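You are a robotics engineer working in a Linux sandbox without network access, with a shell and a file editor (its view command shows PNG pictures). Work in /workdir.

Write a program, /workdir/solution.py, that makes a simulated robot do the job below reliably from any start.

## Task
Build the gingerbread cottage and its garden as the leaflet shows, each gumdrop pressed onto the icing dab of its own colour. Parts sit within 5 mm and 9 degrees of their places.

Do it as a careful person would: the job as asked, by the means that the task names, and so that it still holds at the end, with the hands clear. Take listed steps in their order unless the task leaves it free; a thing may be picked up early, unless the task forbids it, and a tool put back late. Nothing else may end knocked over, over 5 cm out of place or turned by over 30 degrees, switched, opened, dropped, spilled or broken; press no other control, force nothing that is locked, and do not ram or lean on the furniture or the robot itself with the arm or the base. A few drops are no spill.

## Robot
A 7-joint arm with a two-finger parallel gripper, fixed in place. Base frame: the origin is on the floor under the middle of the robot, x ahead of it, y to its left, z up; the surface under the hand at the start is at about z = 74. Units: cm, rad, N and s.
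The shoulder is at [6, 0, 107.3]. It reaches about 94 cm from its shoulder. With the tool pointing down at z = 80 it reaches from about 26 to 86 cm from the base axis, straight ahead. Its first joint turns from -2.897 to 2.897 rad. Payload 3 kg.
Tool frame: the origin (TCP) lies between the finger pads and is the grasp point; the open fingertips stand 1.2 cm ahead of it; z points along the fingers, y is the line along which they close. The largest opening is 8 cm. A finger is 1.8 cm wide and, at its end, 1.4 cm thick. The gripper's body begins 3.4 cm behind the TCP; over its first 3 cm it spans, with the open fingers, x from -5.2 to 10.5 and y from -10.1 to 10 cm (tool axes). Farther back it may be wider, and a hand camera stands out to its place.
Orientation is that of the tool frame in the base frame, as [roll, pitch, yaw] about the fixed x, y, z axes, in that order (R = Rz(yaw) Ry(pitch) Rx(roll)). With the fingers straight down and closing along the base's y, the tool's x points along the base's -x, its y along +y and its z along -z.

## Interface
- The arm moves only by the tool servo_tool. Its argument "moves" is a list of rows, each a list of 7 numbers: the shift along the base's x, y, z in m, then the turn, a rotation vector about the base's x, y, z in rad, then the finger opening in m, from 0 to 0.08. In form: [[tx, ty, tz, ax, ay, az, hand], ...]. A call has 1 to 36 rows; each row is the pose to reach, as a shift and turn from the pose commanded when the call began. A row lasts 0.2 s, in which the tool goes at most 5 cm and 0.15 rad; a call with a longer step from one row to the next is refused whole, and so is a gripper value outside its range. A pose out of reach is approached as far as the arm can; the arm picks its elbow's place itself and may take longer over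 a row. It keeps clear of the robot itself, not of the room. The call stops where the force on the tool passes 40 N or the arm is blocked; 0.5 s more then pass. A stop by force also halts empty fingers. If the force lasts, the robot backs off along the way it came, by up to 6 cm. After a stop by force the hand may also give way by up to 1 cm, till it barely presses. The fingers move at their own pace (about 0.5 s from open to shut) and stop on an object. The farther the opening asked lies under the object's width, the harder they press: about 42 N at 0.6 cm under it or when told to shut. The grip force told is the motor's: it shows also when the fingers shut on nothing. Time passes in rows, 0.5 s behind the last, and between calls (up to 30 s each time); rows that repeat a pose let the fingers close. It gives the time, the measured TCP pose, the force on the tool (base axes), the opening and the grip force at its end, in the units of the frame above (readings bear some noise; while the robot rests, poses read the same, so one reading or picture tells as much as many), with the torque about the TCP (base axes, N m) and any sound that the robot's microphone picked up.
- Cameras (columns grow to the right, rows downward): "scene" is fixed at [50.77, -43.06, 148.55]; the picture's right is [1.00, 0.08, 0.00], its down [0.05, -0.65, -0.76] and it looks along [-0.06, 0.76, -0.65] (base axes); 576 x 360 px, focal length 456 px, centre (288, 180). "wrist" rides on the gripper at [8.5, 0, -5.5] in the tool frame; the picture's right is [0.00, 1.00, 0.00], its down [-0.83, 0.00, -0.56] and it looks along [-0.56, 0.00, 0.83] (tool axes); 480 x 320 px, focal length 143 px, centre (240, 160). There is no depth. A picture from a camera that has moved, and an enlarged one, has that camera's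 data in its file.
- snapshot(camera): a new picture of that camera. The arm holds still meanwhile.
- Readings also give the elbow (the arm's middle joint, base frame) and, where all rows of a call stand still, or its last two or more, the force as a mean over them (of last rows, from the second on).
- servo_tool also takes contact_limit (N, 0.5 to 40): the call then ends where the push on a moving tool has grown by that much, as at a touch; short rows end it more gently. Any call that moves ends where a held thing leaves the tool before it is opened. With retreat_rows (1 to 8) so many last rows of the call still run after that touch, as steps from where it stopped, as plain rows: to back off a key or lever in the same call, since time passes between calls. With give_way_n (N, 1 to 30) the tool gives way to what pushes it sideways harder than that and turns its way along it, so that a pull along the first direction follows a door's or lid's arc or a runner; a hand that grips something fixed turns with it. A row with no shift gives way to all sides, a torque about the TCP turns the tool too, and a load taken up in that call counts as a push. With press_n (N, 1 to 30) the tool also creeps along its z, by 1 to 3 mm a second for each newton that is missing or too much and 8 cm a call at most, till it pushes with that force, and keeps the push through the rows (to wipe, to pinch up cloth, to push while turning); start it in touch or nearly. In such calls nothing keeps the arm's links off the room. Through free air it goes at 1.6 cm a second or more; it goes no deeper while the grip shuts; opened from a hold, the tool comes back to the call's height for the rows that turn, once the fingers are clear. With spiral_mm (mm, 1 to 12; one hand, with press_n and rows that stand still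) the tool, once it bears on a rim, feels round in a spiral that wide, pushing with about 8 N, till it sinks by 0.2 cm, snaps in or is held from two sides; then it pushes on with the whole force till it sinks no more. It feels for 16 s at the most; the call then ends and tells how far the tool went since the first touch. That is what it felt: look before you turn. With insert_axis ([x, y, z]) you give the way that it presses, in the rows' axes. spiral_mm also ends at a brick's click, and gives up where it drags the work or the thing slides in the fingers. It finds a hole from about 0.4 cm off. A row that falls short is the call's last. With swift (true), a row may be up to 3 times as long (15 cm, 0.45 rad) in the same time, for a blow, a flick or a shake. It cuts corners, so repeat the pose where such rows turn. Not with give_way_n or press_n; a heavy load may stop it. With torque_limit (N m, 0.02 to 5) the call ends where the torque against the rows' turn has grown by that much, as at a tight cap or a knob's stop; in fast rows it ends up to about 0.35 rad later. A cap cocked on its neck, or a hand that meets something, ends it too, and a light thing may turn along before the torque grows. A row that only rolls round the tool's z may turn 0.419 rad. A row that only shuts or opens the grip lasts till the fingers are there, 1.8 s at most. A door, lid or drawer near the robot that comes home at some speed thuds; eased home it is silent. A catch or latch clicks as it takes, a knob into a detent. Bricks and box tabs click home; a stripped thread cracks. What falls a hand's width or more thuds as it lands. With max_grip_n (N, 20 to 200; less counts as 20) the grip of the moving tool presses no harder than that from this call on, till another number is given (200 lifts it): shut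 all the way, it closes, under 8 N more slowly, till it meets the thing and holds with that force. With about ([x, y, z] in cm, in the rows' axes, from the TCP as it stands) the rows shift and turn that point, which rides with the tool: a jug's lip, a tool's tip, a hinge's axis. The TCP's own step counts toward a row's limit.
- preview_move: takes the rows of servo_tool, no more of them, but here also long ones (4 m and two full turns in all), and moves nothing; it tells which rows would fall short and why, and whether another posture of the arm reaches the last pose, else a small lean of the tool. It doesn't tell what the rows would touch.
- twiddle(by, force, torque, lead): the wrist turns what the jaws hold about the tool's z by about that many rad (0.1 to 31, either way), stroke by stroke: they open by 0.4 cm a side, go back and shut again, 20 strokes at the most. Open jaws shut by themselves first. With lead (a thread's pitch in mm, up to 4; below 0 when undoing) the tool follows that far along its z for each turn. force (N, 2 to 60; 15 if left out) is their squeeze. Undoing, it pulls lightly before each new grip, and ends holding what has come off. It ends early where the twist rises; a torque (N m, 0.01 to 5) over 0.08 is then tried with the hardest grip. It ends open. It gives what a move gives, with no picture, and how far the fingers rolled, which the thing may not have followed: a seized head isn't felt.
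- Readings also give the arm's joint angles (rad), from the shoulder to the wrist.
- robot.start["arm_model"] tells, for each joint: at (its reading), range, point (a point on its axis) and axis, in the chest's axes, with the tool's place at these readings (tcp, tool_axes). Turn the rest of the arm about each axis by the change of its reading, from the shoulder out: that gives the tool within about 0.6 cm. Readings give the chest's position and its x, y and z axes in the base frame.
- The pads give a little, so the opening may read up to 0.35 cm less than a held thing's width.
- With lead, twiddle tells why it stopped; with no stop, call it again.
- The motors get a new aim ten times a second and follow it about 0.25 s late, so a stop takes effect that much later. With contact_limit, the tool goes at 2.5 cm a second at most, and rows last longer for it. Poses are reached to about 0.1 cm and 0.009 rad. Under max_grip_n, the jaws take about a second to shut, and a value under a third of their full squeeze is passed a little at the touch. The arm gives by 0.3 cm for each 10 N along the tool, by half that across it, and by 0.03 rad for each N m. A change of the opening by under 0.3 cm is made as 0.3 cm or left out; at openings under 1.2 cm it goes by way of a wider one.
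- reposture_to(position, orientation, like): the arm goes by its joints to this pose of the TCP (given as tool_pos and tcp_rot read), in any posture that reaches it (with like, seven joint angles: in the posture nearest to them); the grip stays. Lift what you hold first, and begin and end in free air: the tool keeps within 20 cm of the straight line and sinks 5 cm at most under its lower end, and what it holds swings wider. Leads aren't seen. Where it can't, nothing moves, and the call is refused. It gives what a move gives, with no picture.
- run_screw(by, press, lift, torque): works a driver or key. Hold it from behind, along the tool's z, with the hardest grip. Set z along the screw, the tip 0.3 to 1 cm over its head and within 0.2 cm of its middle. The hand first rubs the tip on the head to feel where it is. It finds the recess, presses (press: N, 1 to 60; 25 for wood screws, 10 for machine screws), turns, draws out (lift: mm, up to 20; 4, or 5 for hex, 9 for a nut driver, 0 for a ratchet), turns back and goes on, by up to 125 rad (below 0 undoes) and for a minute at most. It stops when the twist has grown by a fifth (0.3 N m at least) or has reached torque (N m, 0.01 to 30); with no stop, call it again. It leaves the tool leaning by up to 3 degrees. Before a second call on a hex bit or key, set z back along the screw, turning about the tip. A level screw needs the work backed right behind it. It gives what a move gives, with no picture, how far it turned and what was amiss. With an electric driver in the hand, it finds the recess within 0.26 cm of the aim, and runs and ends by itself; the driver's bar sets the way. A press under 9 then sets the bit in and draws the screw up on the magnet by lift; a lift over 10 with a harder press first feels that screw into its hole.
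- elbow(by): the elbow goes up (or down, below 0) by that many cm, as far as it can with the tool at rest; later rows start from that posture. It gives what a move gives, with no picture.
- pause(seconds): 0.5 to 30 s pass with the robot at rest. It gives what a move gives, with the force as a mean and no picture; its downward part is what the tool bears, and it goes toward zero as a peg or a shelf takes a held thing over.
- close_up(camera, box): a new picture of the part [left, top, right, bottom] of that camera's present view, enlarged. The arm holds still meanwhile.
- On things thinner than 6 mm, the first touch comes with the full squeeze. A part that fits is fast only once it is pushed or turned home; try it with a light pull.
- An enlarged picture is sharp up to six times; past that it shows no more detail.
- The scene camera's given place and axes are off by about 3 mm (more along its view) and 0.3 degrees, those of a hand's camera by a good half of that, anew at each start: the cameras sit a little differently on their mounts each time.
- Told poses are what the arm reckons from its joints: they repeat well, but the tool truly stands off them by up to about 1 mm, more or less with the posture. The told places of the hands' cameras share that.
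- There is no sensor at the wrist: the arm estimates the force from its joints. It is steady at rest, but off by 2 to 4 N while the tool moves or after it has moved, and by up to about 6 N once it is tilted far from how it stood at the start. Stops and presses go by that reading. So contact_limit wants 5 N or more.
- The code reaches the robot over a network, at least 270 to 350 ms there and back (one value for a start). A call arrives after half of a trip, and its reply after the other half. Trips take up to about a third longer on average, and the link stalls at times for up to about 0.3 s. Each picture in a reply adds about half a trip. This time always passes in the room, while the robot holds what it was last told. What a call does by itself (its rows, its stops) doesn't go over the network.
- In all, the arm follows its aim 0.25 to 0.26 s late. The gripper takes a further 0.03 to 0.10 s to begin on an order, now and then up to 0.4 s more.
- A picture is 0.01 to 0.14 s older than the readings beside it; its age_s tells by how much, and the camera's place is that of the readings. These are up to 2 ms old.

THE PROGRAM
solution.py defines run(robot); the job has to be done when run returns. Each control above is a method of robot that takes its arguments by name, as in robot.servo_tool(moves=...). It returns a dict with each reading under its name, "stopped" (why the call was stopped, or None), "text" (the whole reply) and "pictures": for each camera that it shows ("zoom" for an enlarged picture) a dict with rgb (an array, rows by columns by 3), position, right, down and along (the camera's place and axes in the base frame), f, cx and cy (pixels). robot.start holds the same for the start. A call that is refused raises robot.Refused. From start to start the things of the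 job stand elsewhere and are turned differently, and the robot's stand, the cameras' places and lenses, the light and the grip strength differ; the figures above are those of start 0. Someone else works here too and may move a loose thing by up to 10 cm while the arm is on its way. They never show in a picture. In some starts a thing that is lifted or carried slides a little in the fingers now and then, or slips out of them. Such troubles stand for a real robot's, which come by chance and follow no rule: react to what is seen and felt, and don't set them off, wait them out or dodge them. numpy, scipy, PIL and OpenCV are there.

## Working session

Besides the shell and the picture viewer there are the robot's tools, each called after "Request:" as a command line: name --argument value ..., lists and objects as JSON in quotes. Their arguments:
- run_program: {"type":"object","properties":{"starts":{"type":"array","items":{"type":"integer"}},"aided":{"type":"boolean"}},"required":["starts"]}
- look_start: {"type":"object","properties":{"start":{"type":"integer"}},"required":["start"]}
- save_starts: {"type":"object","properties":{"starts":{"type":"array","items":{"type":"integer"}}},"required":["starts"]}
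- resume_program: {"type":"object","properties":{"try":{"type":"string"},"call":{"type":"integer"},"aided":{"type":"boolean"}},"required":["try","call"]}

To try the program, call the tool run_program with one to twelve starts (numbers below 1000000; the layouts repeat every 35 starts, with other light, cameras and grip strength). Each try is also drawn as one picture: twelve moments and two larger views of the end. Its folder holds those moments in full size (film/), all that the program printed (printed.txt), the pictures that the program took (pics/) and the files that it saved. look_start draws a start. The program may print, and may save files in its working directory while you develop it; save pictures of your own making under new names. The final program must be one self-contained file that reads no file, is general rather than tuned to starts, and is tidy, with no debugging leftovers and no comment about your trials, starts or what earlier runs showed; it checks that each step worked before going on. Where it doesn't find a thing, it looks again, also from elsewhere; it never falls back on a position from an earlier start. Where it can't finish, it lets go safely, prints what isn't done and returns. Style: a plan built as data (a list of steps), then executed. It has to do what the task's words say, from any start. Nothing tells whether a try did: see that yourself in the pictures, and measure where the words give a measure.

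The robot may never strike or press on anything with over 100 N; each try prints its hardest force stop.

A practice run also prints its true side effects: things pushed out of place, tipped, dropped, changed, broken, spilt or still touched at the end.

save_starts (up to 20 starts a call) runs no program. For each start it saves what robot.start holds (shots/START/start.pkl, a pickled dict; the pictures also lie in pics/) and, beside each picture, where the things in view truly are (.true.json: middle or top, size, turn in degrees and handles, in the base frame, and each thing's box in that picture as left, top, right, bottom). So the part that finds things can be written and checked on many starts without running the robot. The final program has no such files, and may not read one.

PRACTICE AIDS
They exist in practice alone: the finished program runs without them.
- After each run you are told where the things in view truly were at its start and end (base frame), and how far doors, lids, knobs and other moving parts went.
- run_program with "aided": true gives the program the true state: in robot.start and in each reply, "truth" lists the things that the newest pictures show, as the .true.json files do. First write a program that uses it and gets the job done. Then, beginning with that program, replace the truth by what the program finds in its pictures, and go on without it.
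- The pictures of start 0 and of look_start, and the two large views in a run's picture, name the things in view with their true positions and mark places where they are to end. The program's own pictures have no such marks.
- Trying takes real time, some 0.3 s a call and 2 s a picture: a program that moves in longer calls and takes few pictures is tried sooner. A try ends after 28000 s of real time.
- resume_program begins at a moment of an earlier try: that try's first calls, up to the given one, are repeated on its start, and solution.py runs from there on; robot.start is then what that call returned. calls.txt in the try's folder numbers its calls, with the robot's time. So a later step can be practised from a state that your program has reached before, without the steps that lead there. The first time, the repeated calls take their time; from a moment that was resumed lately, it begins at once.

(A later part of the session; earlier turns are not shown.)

```bash
cd /workdir; cat src/f_build.py
```

```text
# ------------------------------------------------------------------ building

NUDGES = (0, 0, 0.05, -0.05, 0.1, -0.1)
GIVE = 0.03  # cm for each N on the tool


def distance(shape, A, B):
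    """How far the shape's farthest-moved point lies apart between two poses."""
    return np.linalg.norm(apply(A, shape.cloud) - apply(B, shape.cloud), axis=1).max()


def stance(thing):
    """The thing's pose once the fingers have closed on it, which stands a leaning biscuit up about its foot.

    A lean that is too slight to last is an error of sight, and then the top is what has been seen well.
    """
    T = thing.T
    tilt = np.arctan2(T[2, 1], T[2, 2])
    pivot = shift(z=0.7 * thing.shape.high[2] * (abs(tilt) < 0.03))
    return T @ pivot @ rot(x=-tilt) @ inv(pivot) if thing.on_edge else T


def ways_round(thing):
    turns = GRIPS[thing.name].turns
    return [rot(z=2 * np.pi * k / turns) for k in range(turns)]


def awkwardness(tools, boxes, cloud):
    """What speaks against coming down to these poses of the hand: its lean and all that is near it."""
    tools = [shift(z=7) @ tools[0], shift(z=3) @ tools[0], *tools]
    room = np.min([clearance(T, boxes, cloud) for T in tools], 0)
    fingers, body = room[:8].min(), room[8:].min()
    return lean(tools[-1]) ** 2 + 3 * max(0, 0.5 - fingers) ** 2 + 2 * max(0, 1 - body) ** 2 + 3 * (body < 0.22) + 20 * (body < 0.1)


class Builder(Scene):
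    """Carries out the steps of the plan."""

    def __init__(self, robot):
        super().__init__(robot)
        self.dragged = np.eye(4)
        self.gripped = None
        self.misses = 0

    def note(self, *a):
        pass

    def around(self, thing, T):
        """The points of all other things near the pose T."""
        cloud = self.obstacles(thing)
        return cloud[np.linalg.norm((cloud - T[:3, 3])[:, :2], axis=1) < 24]

    def strain(self, *tools):
        """Nothing if the arm reaches these poses, and some way above them, with ease; infinite if it doesn't at all."""
        for cost, margin, rise in ((0, 0.12, 9), (2, 0.04, 3)):
            if all(self.arm.solve(T, margin) is not None for tool in tools for T in (tool, shift(z=rise) @ tool)):
                return cost
        return np.inf

    def choose(self, thing, step, failed):
        """The hold, and the ways round of the part and of its place, that suit both taking and placing it best, if any do."""
        grip = GRIPS[thing.name]
        boxes, body = hand_boxes(grip.opening), np.c_[thing.shape.low, thing.shape.high].reshape(1, 6)
        starts = [stance(thing) @ turn for turn in ways_round(thing)]
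        goals = [self.board.T @ step.goal @ turn for turn in ways_round(thing)]
        ways = [step.way(thing.shape, goal) for goal in goals]
        at_start, at_goal = self.around(thing, starts[0]), self.around(thing, goals[0])
        built = [other for other in self.others(thing) if other.carrier is self.board]
        crowding = [20 * max(0, 0.4 - min([clearance(way.entry, body, other.cloud)[0] for other in built], default=1))
                    for way in ways]
        prisms = [prism for other in built for prism in other.shape.placed(other.T)]

        def taking(k, G):
            tool = starts[k] @ G
            return awkwardness([tool], boxes, at_start) + sum(abs(tool[:3, 1] @ T[:3, 1]) > 0.9 for T in failed), [tool]

        def placing(k, G):
            entry, corner = ways[k].entry, ways[k].corner
            tools = [T @ G for T in (entry, *ways[k].descent[:2], ways[k].descent[-1])]
            cost = awkwardness(tools, boxes, at_goal) + crowding[k]
            if corner is not None:
                eye, corner = (entry @ G @ MOUNT)[:3, 3], apply(entry, [corner * 1.05])
                cost += 0.6 * any(prism.hides(eye, corner)[0] for prism in prisms + thing.shape.placed(entry))
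                cost += 0.3 * (1 - unit(eye - corner[0])[2])
            return cost, tools

        def cheapest(rate, G, limit):
            found = (np.inf, 0)
            for (cost, tools), k in sorted(((rate(k, G), k) for k in range(grip.turns)), key=lambda option: option[0][0]):
                if cost < min(limit, found[0]):
                    found = min(found, (cost + self.strain(*tools), k))
            return found

        best = (12.0, None, 0, 0)
        for cost, G in sorted(grip.holds, key=lambda hold: hold[0] + lean(hold[1]) ** 2):
            if cost + lean(G) ** 2 < best[0]:
                take, start = cheapest(taking, G, best[0] - cost)
                place, goal = cheapest(placing, G, best[0] - cost - take) if take < np.inf else (np.inf, 0)
                if cost + take + place < best[0]:
                    best = (cost + take + place, G, start, goal)
        cost, G, start, goal = best
        if G is None:
            return None
        self.note("choose", thing.name, cost, G[:3, 3], G[2, 0], G[0, 0])
        return G, ways_round(thing)[start], step.goal @ ways_round(thing)[goal]

    def better_places(self, rack):
        """Free places close to the rack's own, those first where its biscuits are easiest to get at."""
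        arm, parts = self.arm, [thing for thing in self.others() if thing.carrier is rack]
        view, rest = self.camera.shoot(box_round(rack.T[:3, 3], 17)), self.obstacles(rack, *parts)
        tall, low = cKDTree(rest[rest[:, 2] > TABLE + 6, :2]), cKDTree(rest[rest[:, 2] < TABLE + 3, :2])
        ground = rack.T[:3, 3] + np.mgrid[-19:19:0.5, -19:19:0.5, 0:1].reshape(3, -1).T
        ground = ground[view.shows(ground, self.blockers(rack) + rack.shape.placed(rack.T))]
        ground = ground[likeness(view.sample(view.project(ground)[None])[0], "table") < 0.1]

        def covered(T):
            return (np.abs(apply(inv(T), ground)[:, :2]) < rack.shape.high[:2] + 0.5).all(1)

        def free(T):
            return (covered(T) & ~covered(rack.T)).sum() < 6 and low.query(apply(T, rack.shape.cloud)[:, :2])[0].min() > 0.9

        def bother(T):
            places = apply(T, [part.local[:3, 3] for part in parts])
            return sum(max(0, arm.radius(place) - 76) ** 2 + max(0, 13 - tall.query(place[:2])[0]) ** 2 for place in places)

        places = [shift(far * np.cos(way), far * np.sin(way)) @ rack.T @ inv(self.dragged) @ rot(z=turn)
                  for far in (2.5, 4.2) for way in np.arange(16) * np.pi / 8 for turn in (0, 0.2, -0.2, 0.4, -0.4)]
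        return sorted((T for T in places if all(map(free, arm.line(rack.T, T, 2.0, 0.3)))), key=bother)

    def within_reach(self, thing, step, T):
        """Whether the part could be taken and placed if its rack stood at T."""
        rack, now = thing.carrier, thing.carrier.T
        rack.T = T
        choice = self.choose(thing, step, [])
        rack.T = now
        return choice is not None

    def make_room(self, thing, step):
        """Drags the part's rack by one of its ends, never far from where it first stood, till the hand gets at the part."""
        arm, rack = self.arm, thing.carrier
        boxes, cloud = hand_boxes(8.0), self.obstacles(rack)
        rest = self.obstacles(rack, *(other for other in self.things if other.carrier is rack))
        grips = [shift(0, y, 2.2) @ hand_down(heading, tilt)
                 for y in (7.2, 4.5, -4.5, -7.2) for heading in (np.pi / 2, -np.pi / 2) for tilt in LEANS]
        grips = sorted(((awkwardness([rack.T @ G], boxes, cloud), G) for G in grips), key=lambda grip: grip[0])
        for T in self.better_places(rack)[:30]:
            G = next((G for cost, G in grips
                      if cost + awkwardness([T @ G], boxes, rest) < 3 and not self.strain(rack.T @ G, T @ G)), None)
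            if G is not None and self.within_reach(thing, step, T):
                arm.jaws(8.0)
                self.travel(shift(z=4) @ rack.T @ G)
                self.refit(rack, [self.camera.shoot(rack.cloud)], 0.5)
                self.note("drag", (inv(rack.T) @ T)[:3, 3], rotvec(inv(rack.T) @ T), G[:3, 3], lean(G))
                if not arm.move(shift(z=2) @ rack.T @ G, rack.T @ G, step=0.6, contact_limit=8):
                    arm.jaws(7.2)
                    arm.move(T @ G, step=0.4, contact_limit=12)
                    self.dragged = self.dragged @ inv(rack.T) @ arm.aim @ inv(G)
                    rack.T = arm.aim @ inv(G)
                    arm.jaws(8.0)
                arm.move(shift(z=4) @ arm.aim, step=1.2)
                return

    def size_up(self, thing, G, overview=None):
        """Brings the open fingers above the part and measures it from there."""
        if thing.on_edge:
            self.arm.jaws(0.0)
        self.arm.jaws(GRIPS[thing.name].opening)
        self.travel(shift(z=3.5) @ stance(thing) @ G)
        view = self.camera.shoot(thing.cloud)
        if not (self.refit(thing, [view], 0.7, IN_RACK, 0.6) if thing.on_edge
                else self.refit(thing, [view], 0.6) and self.refit(thing, [overview, view], 0.4)):
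            raise Trouble(f"the {thing.name} has been moved")

    def askew(self, thing, G):
        """Turns about the upright through the pads: the one in which the jaws close, and the one back that frees the biscuit.

        Jaws that meet a loose biscuit flat on can crack it. If they close a little askew, its slot brakes them.
        """
        if not thing.on_edge:
            return shift(), shift()
        axis, play = shift(*(stance(thing) @ G)[:3, 3]), 0.07 / half_foot(thing.shape)
        boxes, cloud = hand_boxes(GRIPS[thing.name].opening), self.around(thing, thing.T)
        options = [[axis @ rot(z=side * angle) @ inv(axis) for angle in (min(0.02 + 2.6 * play, 0.12), -0.7 * play)] for side in (1, -1)]
        return min(options, key=lambda turns: awkwardness([turns[0] @ stance(thing) @ G], boxes, cloud))

    def close_on(self, thing, G):
        """Lowers the fingers round the part and grips it."""
        arm, grip, tool = self.arm, GRIPS[thing.name], stance(thing) @ G
        turn, back = self.askew(thing, G)
        mouth = turn @ shift(*(thing.T @ G - tool)[:3, 3]) @ tool
        arm.move(shift(z=3) @ mouth, shift(z=2) @ mouth, step=1.5)
        if arm.move(mouth, turn @ tool, step=0.6, contact_limit=8):
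            raise Trouble(f"the fingers met something beside the {thing.name}")
        self.held, self.hold, self.gripped = thing, inv(G), inv(G)
        arm.jaws(grip.squeeze)
        self.note("wedged", arm.gap, arm.reply["finger_force"])
        if thing.on_edge:
            arm.move(back @ tool, back @ tool, tool, swing=0.025)
        self.note("gripped", arm.gap, arm.reply["finger_force"])
        if "crash" in arm.heard or not self.has_hold() or abs(arm.gap - grip.width) > 0.05 + 0.05 * grip.width:
            self.let_go()
            raise Trouble(f"the fingers missed the {thing.name}")
        if thing.on_edge:
            off = inv(stance(thing)) @ self.camera.shoot(thing.cloud).tool @ inv(G)
            self.note("off", off[:3, 3], rotvec(off))
            self.hold = self.gripped = inv(pose(off[:3, 3] * [1, 0, 1], rotvec(off) * [0, 1, 0]) @ G)

    def take(self, thing, step, failed):
        """Finds the part, grips and lifts it. Returns its place on the board, the way round that suits the grip."""
        overview = self.locate(thing.carrier or thing)
        if thing.carrier and failed:
            overview = self.examine(thing)
        choice = self.choose(thing, step, failed)
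        if choice is None:
            if thing.carrier and thing.carrier.name == "small rack":
                self.make_room(thing, step)
            raise Trouble(f"the {thing.name} can't be reached")
        G, turn, goal = choice
        thing.T = thing.T @ turn
        self.size_up(thing, G, overview)
        failed.append(stance(thing) @ G)
        self.close_on(thing, G)
        self.arm.move(shift(z=0.5) @ self.arm.aim, shift(z=3.5) @ self.arm.aim, step=1.0)
        self.check_grip()
        return goal

    def straighten(self, thing):
        """Grips and frees a biscuit on the board if a miss has left it leaning."""
        place, choice = thing.local, self.choose(thing, thing.step, [])
        if choice is not None:
            G, turn, _ = choice
            thing.local = place @ turn
            try:
                self.size_up(thing, G)
                self.note("straighten", thing.T[2, 1])
                if abs(thing.T[2, 1]) > 0.025:
                    thing.local = place @ turn @ rot(x=thing.T[2, 1])
                    self.close_on(thing, G)
                    self.let_go()
            finally:
                thing.local = place

    def has_hold(self):
        return self.arm.grip_force > 0.6

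    def check_grip(self):
        if not self.has_hold():
            raise Trouble(f"the {self.held.name} has slipped out of the fingers")

    def let_go(self):
        self.arm.jaws(GRIPS[self.held.name].opening)
        self.held = None
        self.arm.move(shift(z=0.6) @ self.arm.aim, shift(z=4) @ self.arm.aim, step=1.2)

    def sites(self, goal, way):
        """The edges that the held biscuit has to meet: those of its slot, or of each biscuit that it locks into."""
        place, built = cKDTree(apply(goal, self.held.shape.cloud)), [other for other in self.others() if other.carrier is self.board]
        for thing in built if way.corner is None else [self.board]:
            T, colours = inv(self.board.T) @ thing.T, thing.shape.colours
            rows = thing.shape.marks @ T[:3, :3].T
            rows[:, 0] += T[:3, 3]
            near = (place.query(rows[:, 0])[0] < 1.9) & (colours != "foil")
            if near.any():
                yield Shape(self.board.shape.prisms[:1], [(colour, rows[near & (colours == colour)]) for colour in set(colours[near])])

    def sight(self, goal, way, afresh=False):
        """Measures the board and the part in the fingers together. Returns whether the board is where it was thought to be.

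        A biscuit has to meet narrow openings, so for it the edges round those have the last word.
        """
        self.check_grip()
        thing, board, seen = self.held, self.board, True
        cloud, centre = apply(self.arm.aim @ self.hold, thing.shape.cloud), (board.T @ goal)[:3, 3]
        views = [self.camera.shoot(np.r_[cloud, box_round(centre, 9 if afresh or not thing.on_edge else 3)])]
        if way.corner is not None and not afresh:
            views.append(self.camera.shoot(box_round(apply(board.T @ goal, way.corner + UP), 2)))
        if afresh or not thing.on_edge:
            seen = self.refit(board, views, 0.7 if afresh else 0.25, [0.3, 0.3, 0.03, 0.001, 0.001, 0.008])
        if seen and thing.on_edge:
            at = shift(*goal[:3, 3])
            fits = [adjust(views, site, lambda x, _: board.T @ at @ pose(x[:3], x[3] * UP) @ inv(at),
                           [0.1, 0.1, 0.02, 0.002], 0.35, self.blockers(board), blur=0.1) for site in self.sites(goal, way)]
            self.note("site", *(value for pair in fits for value in pair))
            numbers = np.mean([numbers for numbers, share in fits if share > 0.5] or np.zeros((1, 4)), 0)
            board.T = board.T @ at @ pose(numbers[:3], numbers[3] * UP) @ inv(at)
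        blockers, slid = self.blockers(thing), 0.0
        if way.corner is None:
            slid = slide(views[0], thing.shape, self.gripped, blockers)
            slack = [0.08, 0.02, 0.08, 0.004, 0.006 if thing.on_edge else 0.03, 0.004, 0.01]
        else:
            slack = [0.02, 0.02, 0.02, 0.004, 0.006, 0.004, 0.05 + 0.3 * np.sin(lean(self.arm.aim))]

        def hold(x):
            return pose(x[:3], x[3:6]) @ shift(z=slid) @ self.gripped @ shift(x[6])

        numbers, share = adjust(views, thing.shape, lambda x, view: view.tool @ hold(x), slack, 0.35, blockers)
        self.hold = hold(numbers)
        self.note("slid" if slid else "sight", seen, slid, share, numbers[:3], numbers[3:])
        return seen

    def reach_for(self, T):
        """The tool's pose that brings the held part to the pose T on the board."""
        return self.board.T @ T @ inv(self.hold)

    def hover(self, goal, way):
        """Carries the part to above its place, higher than all that is built, and makes sure of the board."""
        tallest = max(other.cloud[:, 2].max() for other in self.others() if self.board in (other, other.carrier))
        rise = max(3, tallest + 1.5 - apply(self.board.T @ way.entry, self.held.shape.cloud)[:, 2].min())
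        for _ in range(2):
            self.travel(self.reach_for(shift(z=rise) @ way.entry))
            if self.sight(goal, way, afresh=True):
                return
            self.locate(self.board)

    def peek(self, goal, way):
        """If the cottage hides the slot from the camera, draws the hand back for a look at it."""
        middle, entry = apply(self.board.T @ goal, [1.1 * UP]), self.reach_for(shift(z=way.depth + 0.5) @ goal)
        away = unit((entry - entry @ MOUNT)[:3, 3] * (1 - UP))
        prisms = [prism for other in self.others() if other.carrier is self.board for prism in other.shape.placed(other.T)]
        for back in (0, 7, 9):
            tool = shift(*back * away + 1.5 * UP) @ entry
            if not any(prism.hides((tool @ MOUNT)[:3, 3], middle)[0] for prism in prisms):
                if back and not self.strain(tool):
                    self.travel(tool)
                    self.sight(goal, way)
                return

    def line_up(self, goal, way):
        """Brings the held part to the start of its way in."""
        for _ in range(3):
            tool = self.reach_for(way.entry)
            self.arm.move(shift(z=0.6) @ tool, step=1.5)
            self.arm.move(tool, step=0.3)
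            self.sight(goal, way)
            T = inv(self.board.T) @ self.arm.aim @ self.hold
            self.note("entry", (inv(way.entry) @ T)[:3, 3], distance(self.held.shape, T, way.entry))
            if distance(self.held.shape, T, way.entry) < 0.2:
                return

    def sink(self, depth):
        """Takes note that the part hangs lower in the fingers by depth."""
        tool = self.arm.aim
        self.hold = self.gripped = inv(tool) @ shift(z=-depth) @ tool @ self.gripped

    def gauge(self, goal, way):
        """Stands the held biscuit on the icing beside its slot, which either shows or undoes a slide in the fingers."""
        arm, cloud = self.arm, self.around(self.held, self.board.T @ goal)
        self.hold = self.gripped
        tool = max((self.reach_for(goal @ shift(0, side, way.depth)) for side in (1.1, -1.1)),
                   key=lambda T: clearance(T, hand_boxes(arm.gap), cloud).min())
        arm.move(shift(z=2.2) @ tool, step=1.5)
        arm.move(shift(z=1.1) @ tool, step=0.4)
        stop = arm.move(tool, tool, step=0.2, contact_limit=8)
        self.note("gauge", stop and "STOP", arm.tool[2, 3] - tool[2, 3], arm.force)
        self.sink(max(0, arm.tool[2, 3] - tool[2, 3] - 0.04))
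        arm.move(shift(z=0.5) @ arm.aim, step=0.25)
        self.sight(goal, way)

    def seat(self, goal, way):
        """Lowers the held part into its place; a hand that ends too high has met something on the way."""
        arm = self.arm
        free, start, tools = arm.force[2], arm.aim, [self.reach_for(T) for T in (way.entry, *way.descent) for _ in range(2)]
        pace = dict(step=0.4) if way.corner is None else dict(step=0.14, swing=0.02)
        for poses in (tools, tools[-2:]):
            stop = arm.move(*poses, contact_limit=9, **pace)
            self.check_grip()
            short = arm.tool[2, 3] - tools[-1][2, 3] + GIVE * max(0, arm.force[2] - free)
            self.note("stage", stop and "STOP", short, arm.force[2] - free, (inv(tools[-1]) @ arm.tool)[:3, 3])
            if not (stop and way.play < short < 0.35):
                break
        if short > way.play:
            self.misses += 1
            self.sink(min(0, arm.tool[2, 3] - self.reach_for(shift(z=way.depth) @ goal)[2, 3]))
            arm.move(shift(z=max(0, start[2, 3] - arm.aim[2, 3])) @ arm.aim, step=0.6)
            raise Trouble(f"the {self.held.name} doesn't go into its place")

    def inspect(self, thing, goal):
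        """Makes sure that the part that has been let go sits in its place."""
        thing.carrier, thing.local = self.board, goal
        self.examine(thing)
        error = inv(goal) @ thing.local
        off, turned = np.linalg.norm(apply(error, thing.shape.middle) - thing.shape.middle), np.linalg.norm(rotvec(error))
        self.note("inspect", off, turned)
        if off > 0.38 or turned > 0.12:
            raise Trouble(f"the {thing.name} doesn't sit in its place")

    def press(self, thing):
        """Pushes on the gumdrop's top with the shut fingers, a little harder each time, until it snaps fast."""
        arm, top = self.arm, shift(*apply(thing.T, thing.shape.high[2] * UP))
        boxes, cloud, heading = hand_boxes(0.0), self.around(thing, top), arm.stance(arm.aim)[2]
        options = [(0.02 * abs(turn), top @ hand_down(heading + turn, tilt) @ shift(-0.58 * np.sign(tilt), 0, -1.2))
                   for turn in np.arange(-12, 12) * np.pi / 12 for tilt in LEANS]
        options.sort(key=lambda option: option[0] + awkwardness([shift(z=-0.2) @ option[1]], boxes, cloud))
        tool = next((T for _, T in options if not self.strain(T)), None)
        if tool is None:
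            raise Trouble(f"the {thing.name} can't be reached")
        arm.jaws(0.0)
        self.travel(shift(z=1.5) @ tool)
        arm.move(shift(z=0.3) @ tool, step=0.6)
        for depth in np.arange(0.3, 2.0, 0.15):
            stop = arm.move(shift(z=-depth) @ tool, shift(z=-depth) @ tool, step=0.15)
            self.note("press", lean(tool), depth, arm.force, arm.tool[2, 3] - tool[2, 3])
            if stop or "snap" in arm.heard or arm.force[2] > 28 or arm.tool[2, 3] < tool[2, 3] - 0.7:
                break
        arm.move(shift(z=0.5) @ tool, shift(z=4) @ tool, step=1.2)
        if "snap" not in arm.heard:
            raise Trouble(f"the {thing.name} doesn't snap on")

    def put_back(self):
        """Brings the held part down to where it came from; its rack may have been moved meanwhile."""
        thing, rack = self.held, self.held.carrier
        before = rack and rack.T
        if rack:
            self.locate(rack)
        self.travel(shift(z=3) @ stance(thing) @ inv(self.hold))
        view = self.camera.shoot((rack or thing).cloud)
        if rack:
            self.refit(rack, [view], 0.4, [0.1, 0.1, 0.02, 0.001, 0.001, 0.003])
            if distance(rack.shape, before, rack.T) < 0.5:
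                rack.T = before
        tool = stance(thing) @ inv(self.hold)
        self.arm.move(shift(z=2) @ tool, shift(z=0.45 if thing.on_edge else 0.15) @ tool, step=0.25, contact_limit=8)

    def recover(self):
        """Frees the hand after trouble."""
        arm, thing = self.arm, self.held
        arm.move(shift(z=2) @ arm.aim, step=1.0)
        if thing and self.has_hold():
            self.put_back()
        if thing:
            if not thing.carrier:
                thing.T = shift(*(arm.aim[:3, 3] - thing.T[:3, 3])[:2]) @ thing.T
            self.let_go()

    def withdraw(self):
        """Lifts the hand well clear of everything."""
        arm = self.arm
        try:
            if self.held:
                self.recover()
            self.travel(shift(*arm.polar(arm.azimuth(arm.aim[:3, 3]), 50, TABLE + 34)) @ hand_down(arm.stance(arm.aim)[2]))
        except (Trouble, arm.robot.Refused) as trouble:
            print(f"The hand couldn't withdraw: {trouble}.")

    def do(self, step):
        """Carries out one step, starting it afresh after trouble."""
        thing = next(thing for thing in self.things if thing.name == step.part and thing.step is None)
        failed, self.misses, self.arm.heard = [], 0, ""
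        for attempts_left in range(5, -1, -1):
            try:
                if attempts_left < 5:
                    self.recover()
                for other in self.things:
                    if self.misses and other.name == step.onto:
                        self.straighten(other)
                goal = self.take(thing, step, failed)
                way = step.way(thing.shape, goal @ shift(y=NUDGES[self.misses]))
                self.hover(goal, way)
                if way.corner is not None:
                    self.peek(goal, way)
                    self.gauge(goal, way)
                self.line_up(goal, way)
                self.seat(goal, way)
                self.let_go()
                self.inspect(thing, goal)
                if way.press and "snap" not in self.arm.heard:
                    self.press(thing)
                if "crash" in self.arm.heard:
                    raise Trouble("something broke")
                thing.step, thing.local = step, goal
                return
            except Trouble as trouble:
                self.note("trouble", trouble)
                if "crash" in self.arm.heard:
                    raise Trouble("something broke") from trouble
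                if not attempts_left:
                    raise


def run(robot):
    builder, to_do = Builder(robot), list(PLAN)
    try:
        builder.survey()
        while to_do:
            builder.do(to_do[0])
            to_do.pop(0)
    except (Trouble, robot.Refused) as trouble:
        print(f"Stopped because {trouble}. Not done: {', '.join(step.part for step in to_do)}.")
    builder.withdraw()
```

```bash
cd /workdir; cat src/d_scene.py; cat dev/x_all.py; cat dev/x_why.py
```

```text
# ------------------------------------------------------------------ what is where

FULL_TURN = np.arange(45) * 2 * np.pi / 45
# how a thing is searched for: its yaws, pixels per cm, and the slack of its fit (shifts and turns, in its own axes)
SEARCH = {
    "board": (FULL_TURN, 1.6, [0.5, 0.5, 0.02, 0.001, 0.001, 0.04]),
    "rack": (FULL_TURN, 2.0, [0.5, 0.5, 0.02, 0.001, 0.001, 0.04]),
    "roof": (FULL_TURN[:23], 3.0, [0.5, 0.5, 0.2, 0.02, 0.02, 0.05]),
    "wafer": (FULL_TURN[:23], 3.5, [0.5, 0.5, 0.3, 0.001, 0.03, 0.05]),
    "gumdrop": ([0.0], 5.0, [0.5, 0.5, 0.3, 0.001, 0.001, 0.001]),
}
LEVELS = {"board": TABLE + 2, "rack": TABLE}
IN_RACK = [0.4, 0.2, 0.03, 0.03, 0.004, 0.008]


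class Thing:
    """A thing with its pose, which rides with its carrier: the rack that it stands in, or the board."""

    def __init__(self, name, carrier=None, local=None):
        self.name, self.kind, self.shape = name, name.split()[-1], SHAPES[name]
        self.carrier, self.local = carrier, local
        self.on_edge = any(name == part for content in RACKS.values() for part, _ in content)
        self.step = None  # the one that has placed it

    @property
    def T(self):
        if self.carrier is None:
            return self.local
        return None if self.carrier.T is None else self.carrier.T @ self.local

    @T.setter
    def T(self, T):
        self.local = T if self.carrier is None else inv(self.carrier.T) @ T

    @property
    def cloud(self):
        return apply(self.T, self.shape.cloud)


def box_round(point, half, height=0.0):
    return point + np.array(list(itertools.product((-half, half), (-half, half), (-height, height))))


def clearance(tool, boxes, cloud):
    """How far each of the boxes, given in the tool's frame, is from the cloud and the table."""
    local = apply(inv(tool), cloud)
    local = local[((local > boxes[:, 0::2].min(0) - 3) & (local < boxes[:, 1::2].max(0) + 3)).all(1), None]
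    beyond = np.maximum(boxes[:, 0::2] - local, local - boxes[:, 1::2])
    distance = np.linalg.norm(np.maximum(beyond, 0), axis=2) + np.minimum(beyond.max(2), 0)
    lowest = np.minimum(boxes[:, 0::2] * tool[2, :3], boxes[:, 1::2] * tool[2, :3]).sum(1) + tool[2, 3]
    return np.minimum(distance.min(0, initial=3.0), lowest - TABLE)


class Scene:
    """Knows the things on the table, finds them and moves the hand about between them."""

    def __init__(self, robot):
        self.arm = Arm(robot)
        self.camera = Camera(self.arm)
        self.board, self.leaflet = Thing("board"), Thing("leaflet")
        self.things = [self.board, self.leaflet]
        for name, content in RACKS.items():
            rack = Thing(name)
            self.things += [rack] + [Thing(part, rack, shift(0, y, 0.8)) for part, y in content]
        self.things += [Thing(name) for name in ("roof", "roof", "wafer", *(colour + " gumdrop" for colour in DABS))]
        self.held, self.hold = None, np.eye(4)

    def others(self, *without):
        return [thing for thing in self.things if thing.T is not None and thing is not self.held and thing not in without]

    def obstacles(self, *without):
        return np.concatenate([np.zeros((0, 3))] + [thing.cloud for thing in self.others(*without)])

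    def blockers(self, thing):
        """The prisms that may hide a part of the thing from the camera."""
        near = self.arm.aim[:3, 3] if thing is self.held else thing.T[:3, 3]
        prisms = [prism for other in self.others(thing) if np.linalg.norm((other.T[:3, 3] - near)[:2]) < 28
                  for prism in other.shape.placed(other.T) if prism.high - prism.low > 0.02]
        if self.held not in (None, thing):
            prisms += self.held.shape.placed(self.arm.aim @ self.hold)
        return prisms

    def boxes(self):
        """The hand with what it holds."""
        boxes = hand_boxes(self.arm.gap)
        if self.held:
            cloud = apply(self.hold, self.held.shape.cloud)
            boxes = np.r_[boxes, [np.c_[cloud.min(0), cloud.max(0)].ravel()]]
        return boxes

    def route(self, goal):
        """Poses up, across and down to the goal, high enough to pass over everything and within reach."""
        arm, cloud, boxes, routes = self.arm, self.obstacles(), self.boxes(), []
        joints = arm.solve(goal)
        for rise, inward in itertools.product(np.arange(0, 41, 2), (0, 4, 9)):
            height = min(arm.aim[2, 3], goal[2, 3]) + rise
            start, end = (shift(z=max(0, height - T[2, 3])) @ T for T in (arm.aim, goal))
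            way = arm.arc(start, end, joints, inward)
            if rise == 40 or all(clearance(T, boxes, cloud).min() > 2.5 for T in [start, way[-1], *way]):
                routes.append(arm.line(arm.aim, start, 2.5) + [start] + way + arm.line(end, goal, 2.5))
                if all(arm.solve(T) is not None for T in way[1:-1:2]):
                    return routes[-1]
                if len(routes) == 6:
                    break
        return routes[0]

    def untwist(self):
        """Goes by the joints to a plain posture higher up, if one of the ways there keeps clear of everything."""
        arm, cloud, boxes, options = self.arm, self.obstacles(), self.boxes(), []
        upright = shift(*arm.aim[:3, 3]) @ hand_down(arm.stance(arm.aim)[2])
        for height, T in itertools.product((25, 32, 39), (arm.aim, upright)):
            T = shift(z=max(0, TABLE + height - T[2, 3])) @ T
            joints = arm.solve(T)
            if joints is not None and abs(joints[2]) < 0.4 and abs(joints[4]) < 1.0:
                way = [arm.forward(arm.joints + share * (joints - arm.joints))[0] for share in np.linspace(0, 1, 25)]
                options.append((min(clearance(tool, boxes, cloud).min() for tool in way), T, joints))
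        room, T, joints = max(options, key=lambda option: option[0], default=(0, None, None))
        self.note("untwist", room, arm.joints, joints)
        if room > 1.5:
            with contextlib.suppress(arm.robot.Refused):
                arm.reposture(T, joints)

    def travel(self, goal):
        arm, stop = self.arm, None
        for _ in range(3):
            if stop or (arm.twisted() and not self.held):
                arm.move(shift(z=np.clip(TABLE + 20 - arm.aim[2, 3], 0, 6)) @ arm.aim, step=2.0)
                self.untwist()
            stop = arm.follow(self.route(goal))
            if stop != "fell short":
                break
            self.note("short", arm.joints, (arm.tool - goal)[:3, 3])
        if stop:
            raise Trouble(f"the arm was stopped on its way ({stop})")

    def viewpoints(self, point, height, slant=0.0, facing=None):
        """Poses from which the camera looks at the point, the handiest first, each from another side."""
        arm, cloud, boxes, found = self.arm, self.obstacles(), self.boxes(), []
        headings = arm.azimuth(point) + np.arange(4) * np.pi / 2 if facing is None else facing
        for heading in headings:
            for tilt, more, extra in ((-0.3, 0, 0), (-0.3, 0, 6), (0, 0.3, 0), (0.2, 0.5, 0), (-0.6, -0.3, 0), (0, 0.4, 8)):
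                eye = point + (height + extra) * (UP - np.tan(slant + more) * rot(z=heading)[:3, 0])
                T = shift(*eye) @ hand_down(heading, tilt + 0.7 * slant) @ shift(*-MOUNT[:3, 3])
                q = arm.solve(T)
                if slant + more < 1 and q is not None and q[3] > 1.0 and clearance(T, boxes, cloud).min() > 2.5:
                    found.append((abs(q[6] - arm.joints[6]) + 5 * abs(more) + 0.1 * extra, T))
                    break
        return [T for _, T in sorted(found, key=lambda pair: pair[0])]

    def spot(self, thing, view, near, radius):
        """Searches the picture for the thing, with all that it carries. Returns a score and the pose."""
        yaws, scale, _ = SEARCH[thing.kind]
        prisms = thing.shape.prisms + [prism for other in self.things if other.carrier is thing and other is not self.held
                                       for prism in other.shape.placed(other.local)]
        taken = [(other.T, other.shape.high[:2] + min(thing.shape.high[:2]) / 2) for other in self.others(thing)
                 if other.kind in ("board", "rack") or other.name == thing.name]
        return search(view, prisms, np.r_[near[:2], LEVELS.get(thing.kind, TABLE)], radius, yaws, scale, taken)

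    def refit(self, thing, views, reach, slack=None, enough=0.5):
        """Fits the thing's pose to the pictures. Returns whether it is there."""
        slack = SEARCH[thing.kind][2] if slack is None else slack
        T = shift(*thing.T[:2, 3], LEVELS[thing.kind]) @ rot(z=yaw_of(thing.T)) if thing.kind in LEVELS else thing.T
        T, share = fit(views, thing.shape, T, slack, reach, self.blockers(thing))
        self.note("refit", thing.name, share, (inv(thing.T) @ T)[:3, 3], rotvec(inv(thing.T) @ T))
        if share > enough:
            thing.T = T
        return share > enough

    def turn_right_way(self, rack, view):
        """A rack looks the same either way round, so the outlines of the biscuits in it decide."""
        def agreement(T):
            rack.T = T
            return sum(fit([view], part.shape, part.T, IN_RACK, 0.5, self.blockers(part))[1]
                       for part in self.others() if part.carrier is rack)

        rack.T = max((rack.T, rack.T @ rot(z=np.pi)), key=agreement)

    def sweep(self, azimuth, offsets):
        """Pictures from high up, at these angles round the shoulder."""
        for offset in offsets:
            point = self.arm.polar(azimuth + offset, 60, TABLE)
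            self.travel(shift(*point + 42 * UP) @ hand_down(azimuth + offset + np.pi / 2, -0.3) @ shift(*-MOUNT[:3, 3]))
            yield self.camera.shoot(apply(shift(*point) @ rot(z=azimuth + offset), box_round(0, 1) * [32, 20, 0]))

    def survey(self):
        """Finds the board, where the fixed camera points or else anywhere in reach, and then all the rest."""
        arm, fixed = self.arm, self.arm.robot.start["pictures"]["scene"]
        focus = np.array(fixed["position"]) + np.array(fixed["along"]) * (TABLE - fixed["position"][2]) / fixed["along"][2]
        arm.move(shift(z=max(0, TABLE + 32 - arm.aim[2, 3])) @ arm.aim)
        for view in self.sweep(arm.azimuth(focus), (0, -0.4, 0.4, 0.8, -0.8, -1.2)):
            palest = view.rgb.min(2)
            self.camera.balance(view, view.rgb[palest >= np.percentile(palest, 97)])
            score, T = self.spot(self.board, view, view.eye, 26)
            if score > 0.33:
                self.board.T = T
                if self.refit(self.board, [view], 1.0):
                    break
        else:
            raise Trouble("the cake board isn't in sight")
        icing = apply(self.board.T, np.mgrid[-13:13.1, -10:10.1, 0:1].reshape(3, -1).T)
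        self.camera.balance(view, view.sample(view.project(icing)[None])[0])
        calibrated, views = self.camera.calibrate(), []
        for view in self.sweep(arm.azimuth(self.board.T[:3, 3]), (-0.7, -0.35, 0, 0.35, 0.7)):
            views.append(view)
            calibrated = calibrated or self.camera.calibrate()
        self.find_leaflet()
        for thing in self.things[2:]:
            if thing.carrier is None:
                score, T = max((self.spot(thing, view, view.eye, 32) for view in views), key=lambda pair: pair[0])
                thing.T = T if score > 0.4 else None
                self.note("survey", thing.name, score, T[:3, 3])

    def find_leaflet(self):
        """The leaflet stands behind the board and is only in the way; its foot tells where."""
        arm, middle = self.arm, self.board.T[:3, 3]
        azimuth = arm.azimuth(middle)
        near = arm.polar(azimuth, arm.radius(middle) + 24, TABLE)
        self.travel(shift(*arm.polar(azimuth, arm.radius(middle) - 5, TABLE + 36)) @ hand_down(azimuth, -0.1))
        view = self.camera.shoot(box_round(near, 34))
        foot = Prism("paper", rectangle(-21, 21, 0, 4), -0.3, 0, self.leaflet.shape.prisms[0].frame)
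        score, T = search(view, [foot], near, 12, azimuth - np.pi / 2 + np.arange(-5, 6) * 0.14, 1.5)
        self.note("leaflet", score, T[:3, 3], self.camera.white, self.camera.amend[:3, 3])
        if score > 0.25:
            self.leaflet.T = T
            self.refit(self.leaflet, [view], 2.0, [2, 2, 0.05, 0.003, 0.003, 0.1])

    def locate(self, thing):
        """Finds a thing on the table afresh: where it last was, from two sides, then all over. Returns the picture."""
        for wide in (False, True):
            if wide:
                views = self.sweep(self.arm.azimuth(self.board.T[:3, 3]), (0.9, 0.55, 0.2, -0.15, -0.5, -0.85))
                score, T = max((self.spot(thing, view, view.eye, 34) for view in views), key=lambda pair: pair[0])
                thing.T = T if score > 0.3 else None
            if thing.T is None:
                continue
            near, size = thing.T[:3, 3], max(thing.shape.high[:2])
            for viewpoint in self.viewpoints(near, 22 + size)[:2]:
                self.travel(viewpoint)
                view = self.camera.shoot(box_round(near, 8 + size / 2))
                score, T = self.spot(thing, view, near, 12)
                self.note("spot", thing.name, score, T[:3, 3] - near)
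                if score > 0.4:
                    thing.T = T
                    if self.refit(thing, [view], 0.7):
                        if thing.kind == "rack":
                            self.turn_right_way(thing, view)
                        return view
        raise Trouble(f"the {thing.name} isn't in sight")

    def examine(self, thing):
        """Measures a part that should stand in its rack or on the board, a biscuit by its face. Returns the picture."""
        middle, expected, blockers = apply(thing.T, thing.shape.middle), thing.T, self.blockers(thing)
        marks = apply(expected, thing.shape.marks[:, 0] + 0.1 * unit(thing.shape.marks[:, 2:].sum(1)))

        def hidden(T):
            return np.any([prism.hides((T @ MOUNT)[:3, 3], marks) for prism in blockers], 0).mean().round(1)

        if thing.on_edge:
            viewpoints = self.viewpoints(middle, 19, 0.65, yaw_of(expected) + np.pi / 2 + np.array([0, np.pi, 0.5, np.pi - 0.5]))
            slack, starts = [0.5, 0.1, 0.4, 0.04, 0.08, 0.03], [shift(), shift(z=1), shift(1.3), shift(-1.3)]
            starts += [shift(-2 * tilt, 0, 0.5) @ rot(y=tilt) for tilt in (0.2, -0.2, 0.4, -0.4)]
        else:
            viewpoints = self.viewpoints(middle, 19, 0.65) if thing.kind == "gumdrop" else self.viewpoints(middle, 22)
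            slack, starts = [0.6, 0.6, 0.15, 0.03, 0.05, 0.08], [shift(), shift(1.2), shift(-1.2), shift(y=1.2), shift(y=-1.2)]
        for viewpoint in sorted(viewpoints, key=hidden)[:2]:
            self.travel(viewpoint)
            view = self.camera.shoot(np.r_[thing.cloud, box_round(middle, 5, 3)])
            self.refit(thing.carrier, [view], 0.4, [0.1, 0.1, 0.02, 0.001, 0.001, 0.003])
            blockers, best = self.blockers(thing), (None, 0.6)
            for start in starts:
                best = max(best, fit([view], thing.shape, thing.T @ start, slack, 0.9, blockers), key=lambda pair: pair[1])
                if best[1] > 0.8:
                    break
            if best[0] is not None:
                self.note("examine", best[1], (inv(thing.T) @ best[0])[:3, 3], rotvec(inv(thing.T) @ best[0]))
                thing.T = best[0]
                return view
        raise Trouble(f"the {thing.name} isn't where it should be")

def _run(robot):
    b=Builder(robot); arm=b.arm; b.survey(); seen=[]; used=[]; line=''
    for step in PLAN[:13]:
        thing=next(t for t in b.things if t.name==step.part and t not in used); used.append(thing)
        line+=' | '+thing.name[:5]; arm.heard=''; n=0
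        try:
            ov=b.locate(thing.carrier or thing)
            choice=b.choose(thing,step,[])
            if choice is None: continue
            G,turn,_=choice; thing.T=thing.T@turn
            for n in range(REPS if thing.on_edge else 1):
                b.size_up(thing,G,ov); b.close_on(thing,G)
                for n in range(1,1 if thing.on_edge else 6):
                    arm.jaws(GRIPS[thing.name].opening); arm.jaws(GRIPS[thing.name].squeeze)
                    if 'crash' in arm.heard: raise Trouble('x')
                f=arm.grip_force; b.let_go()
            line+=f' ok{f}'
        except Trouble as e:
            line+=f" X{n+1}" if 'crash' in arm.heard else f' ?{n+1} {str(e)[-14:]}'; b.held=None; arm.jaws(GRIPS[thing.name].opening); arm.move(shift(z=4)@arm.aim,step=1.2)
    print(line)

def _run(robot):
    b=Builder(robot); arm=b.arm; b.survey(); out=''
    for step,conds in CONDS:
        step=PLAN[step]; thing=next(t for t in b.things if t.name==step.part)
        out+='\n'+thing.name[:7]+':'; arm.heard=''; tag='first'; op=GRIPS[thing.name].opening
        try:
            ov=b.locate(thing.carrier or thing)
            choice=b.choose(thing,step,[])
            if choice is None: continue
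            G,turn,_=choice; thing.T=thing.T@turn
            b.size_up(thing,G,ov); tool=stance(thing)@G
            arm.move(shift(z=3)@tool,shift(z=2)@tool,step=1.5); arm.move(tool,step=.6,contact_limit=8)
            def close():
                t=arm.reply['clock']; arm.jaws(GRIPS[thing.name].squeeze); r=f'{arm.gap}/{arm.grip_force:.0f}/{arm.reply["clock"]-t:.1f}'
                if 'crash' in arm.heard: raise Trouble(r)
                arm.jaws(op)
                if 'crash' in arm.heard: raise Trouble('on opening')
                return r+f'>{arm.gap}'
            out+=' '+close()
            for c in conds.split():
                for k in range(2):
                    tag=f'{c} #{k+1}'
                    if 'L' in c: arm.move(shift(z=.6)@tool,shift(z=3.5)@tool,step=1.2)
                    if 'H' in c: arm.jaws(0.); arm.jaws(op)
                    sg=1-2*k; at=shift(*tool[:3,3]); Y=stance(thing)[:3,1]
                    if 'Y' in c: tool=shift(*Y*sg*.22)@tool
                    if 'W' in c: tool=at@rot(z=sg*.12)@inv(at)@tool
                    if 'L' in c: arm.move(shift(z=2)@tool,step=1.5); arm.move(tool,step=.6,contact_limit=8)
                    if 'B' in c: arm.move(shift(*Y*(op/2-.3+.12)*sg)@tool,shift(*Y*(op/2-.3+.12)*sg)@tool,tool,tool,step=.3)
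                    if 'P' in c: arm.read(robot.pause(seconds=10))
                    if 'crash' in arm.heard: raise Trouble('before')
                    r=close()
                out+=f' {c}:{r.rsplit("/",1)[0]}'
        except Trouble as e:
            out+=f" [X {tag} {e}]"
        b.held=None; arm.jaws(op); arm.move(shift(z=4)@arm.aim,step=1.2)
    print(out)
```

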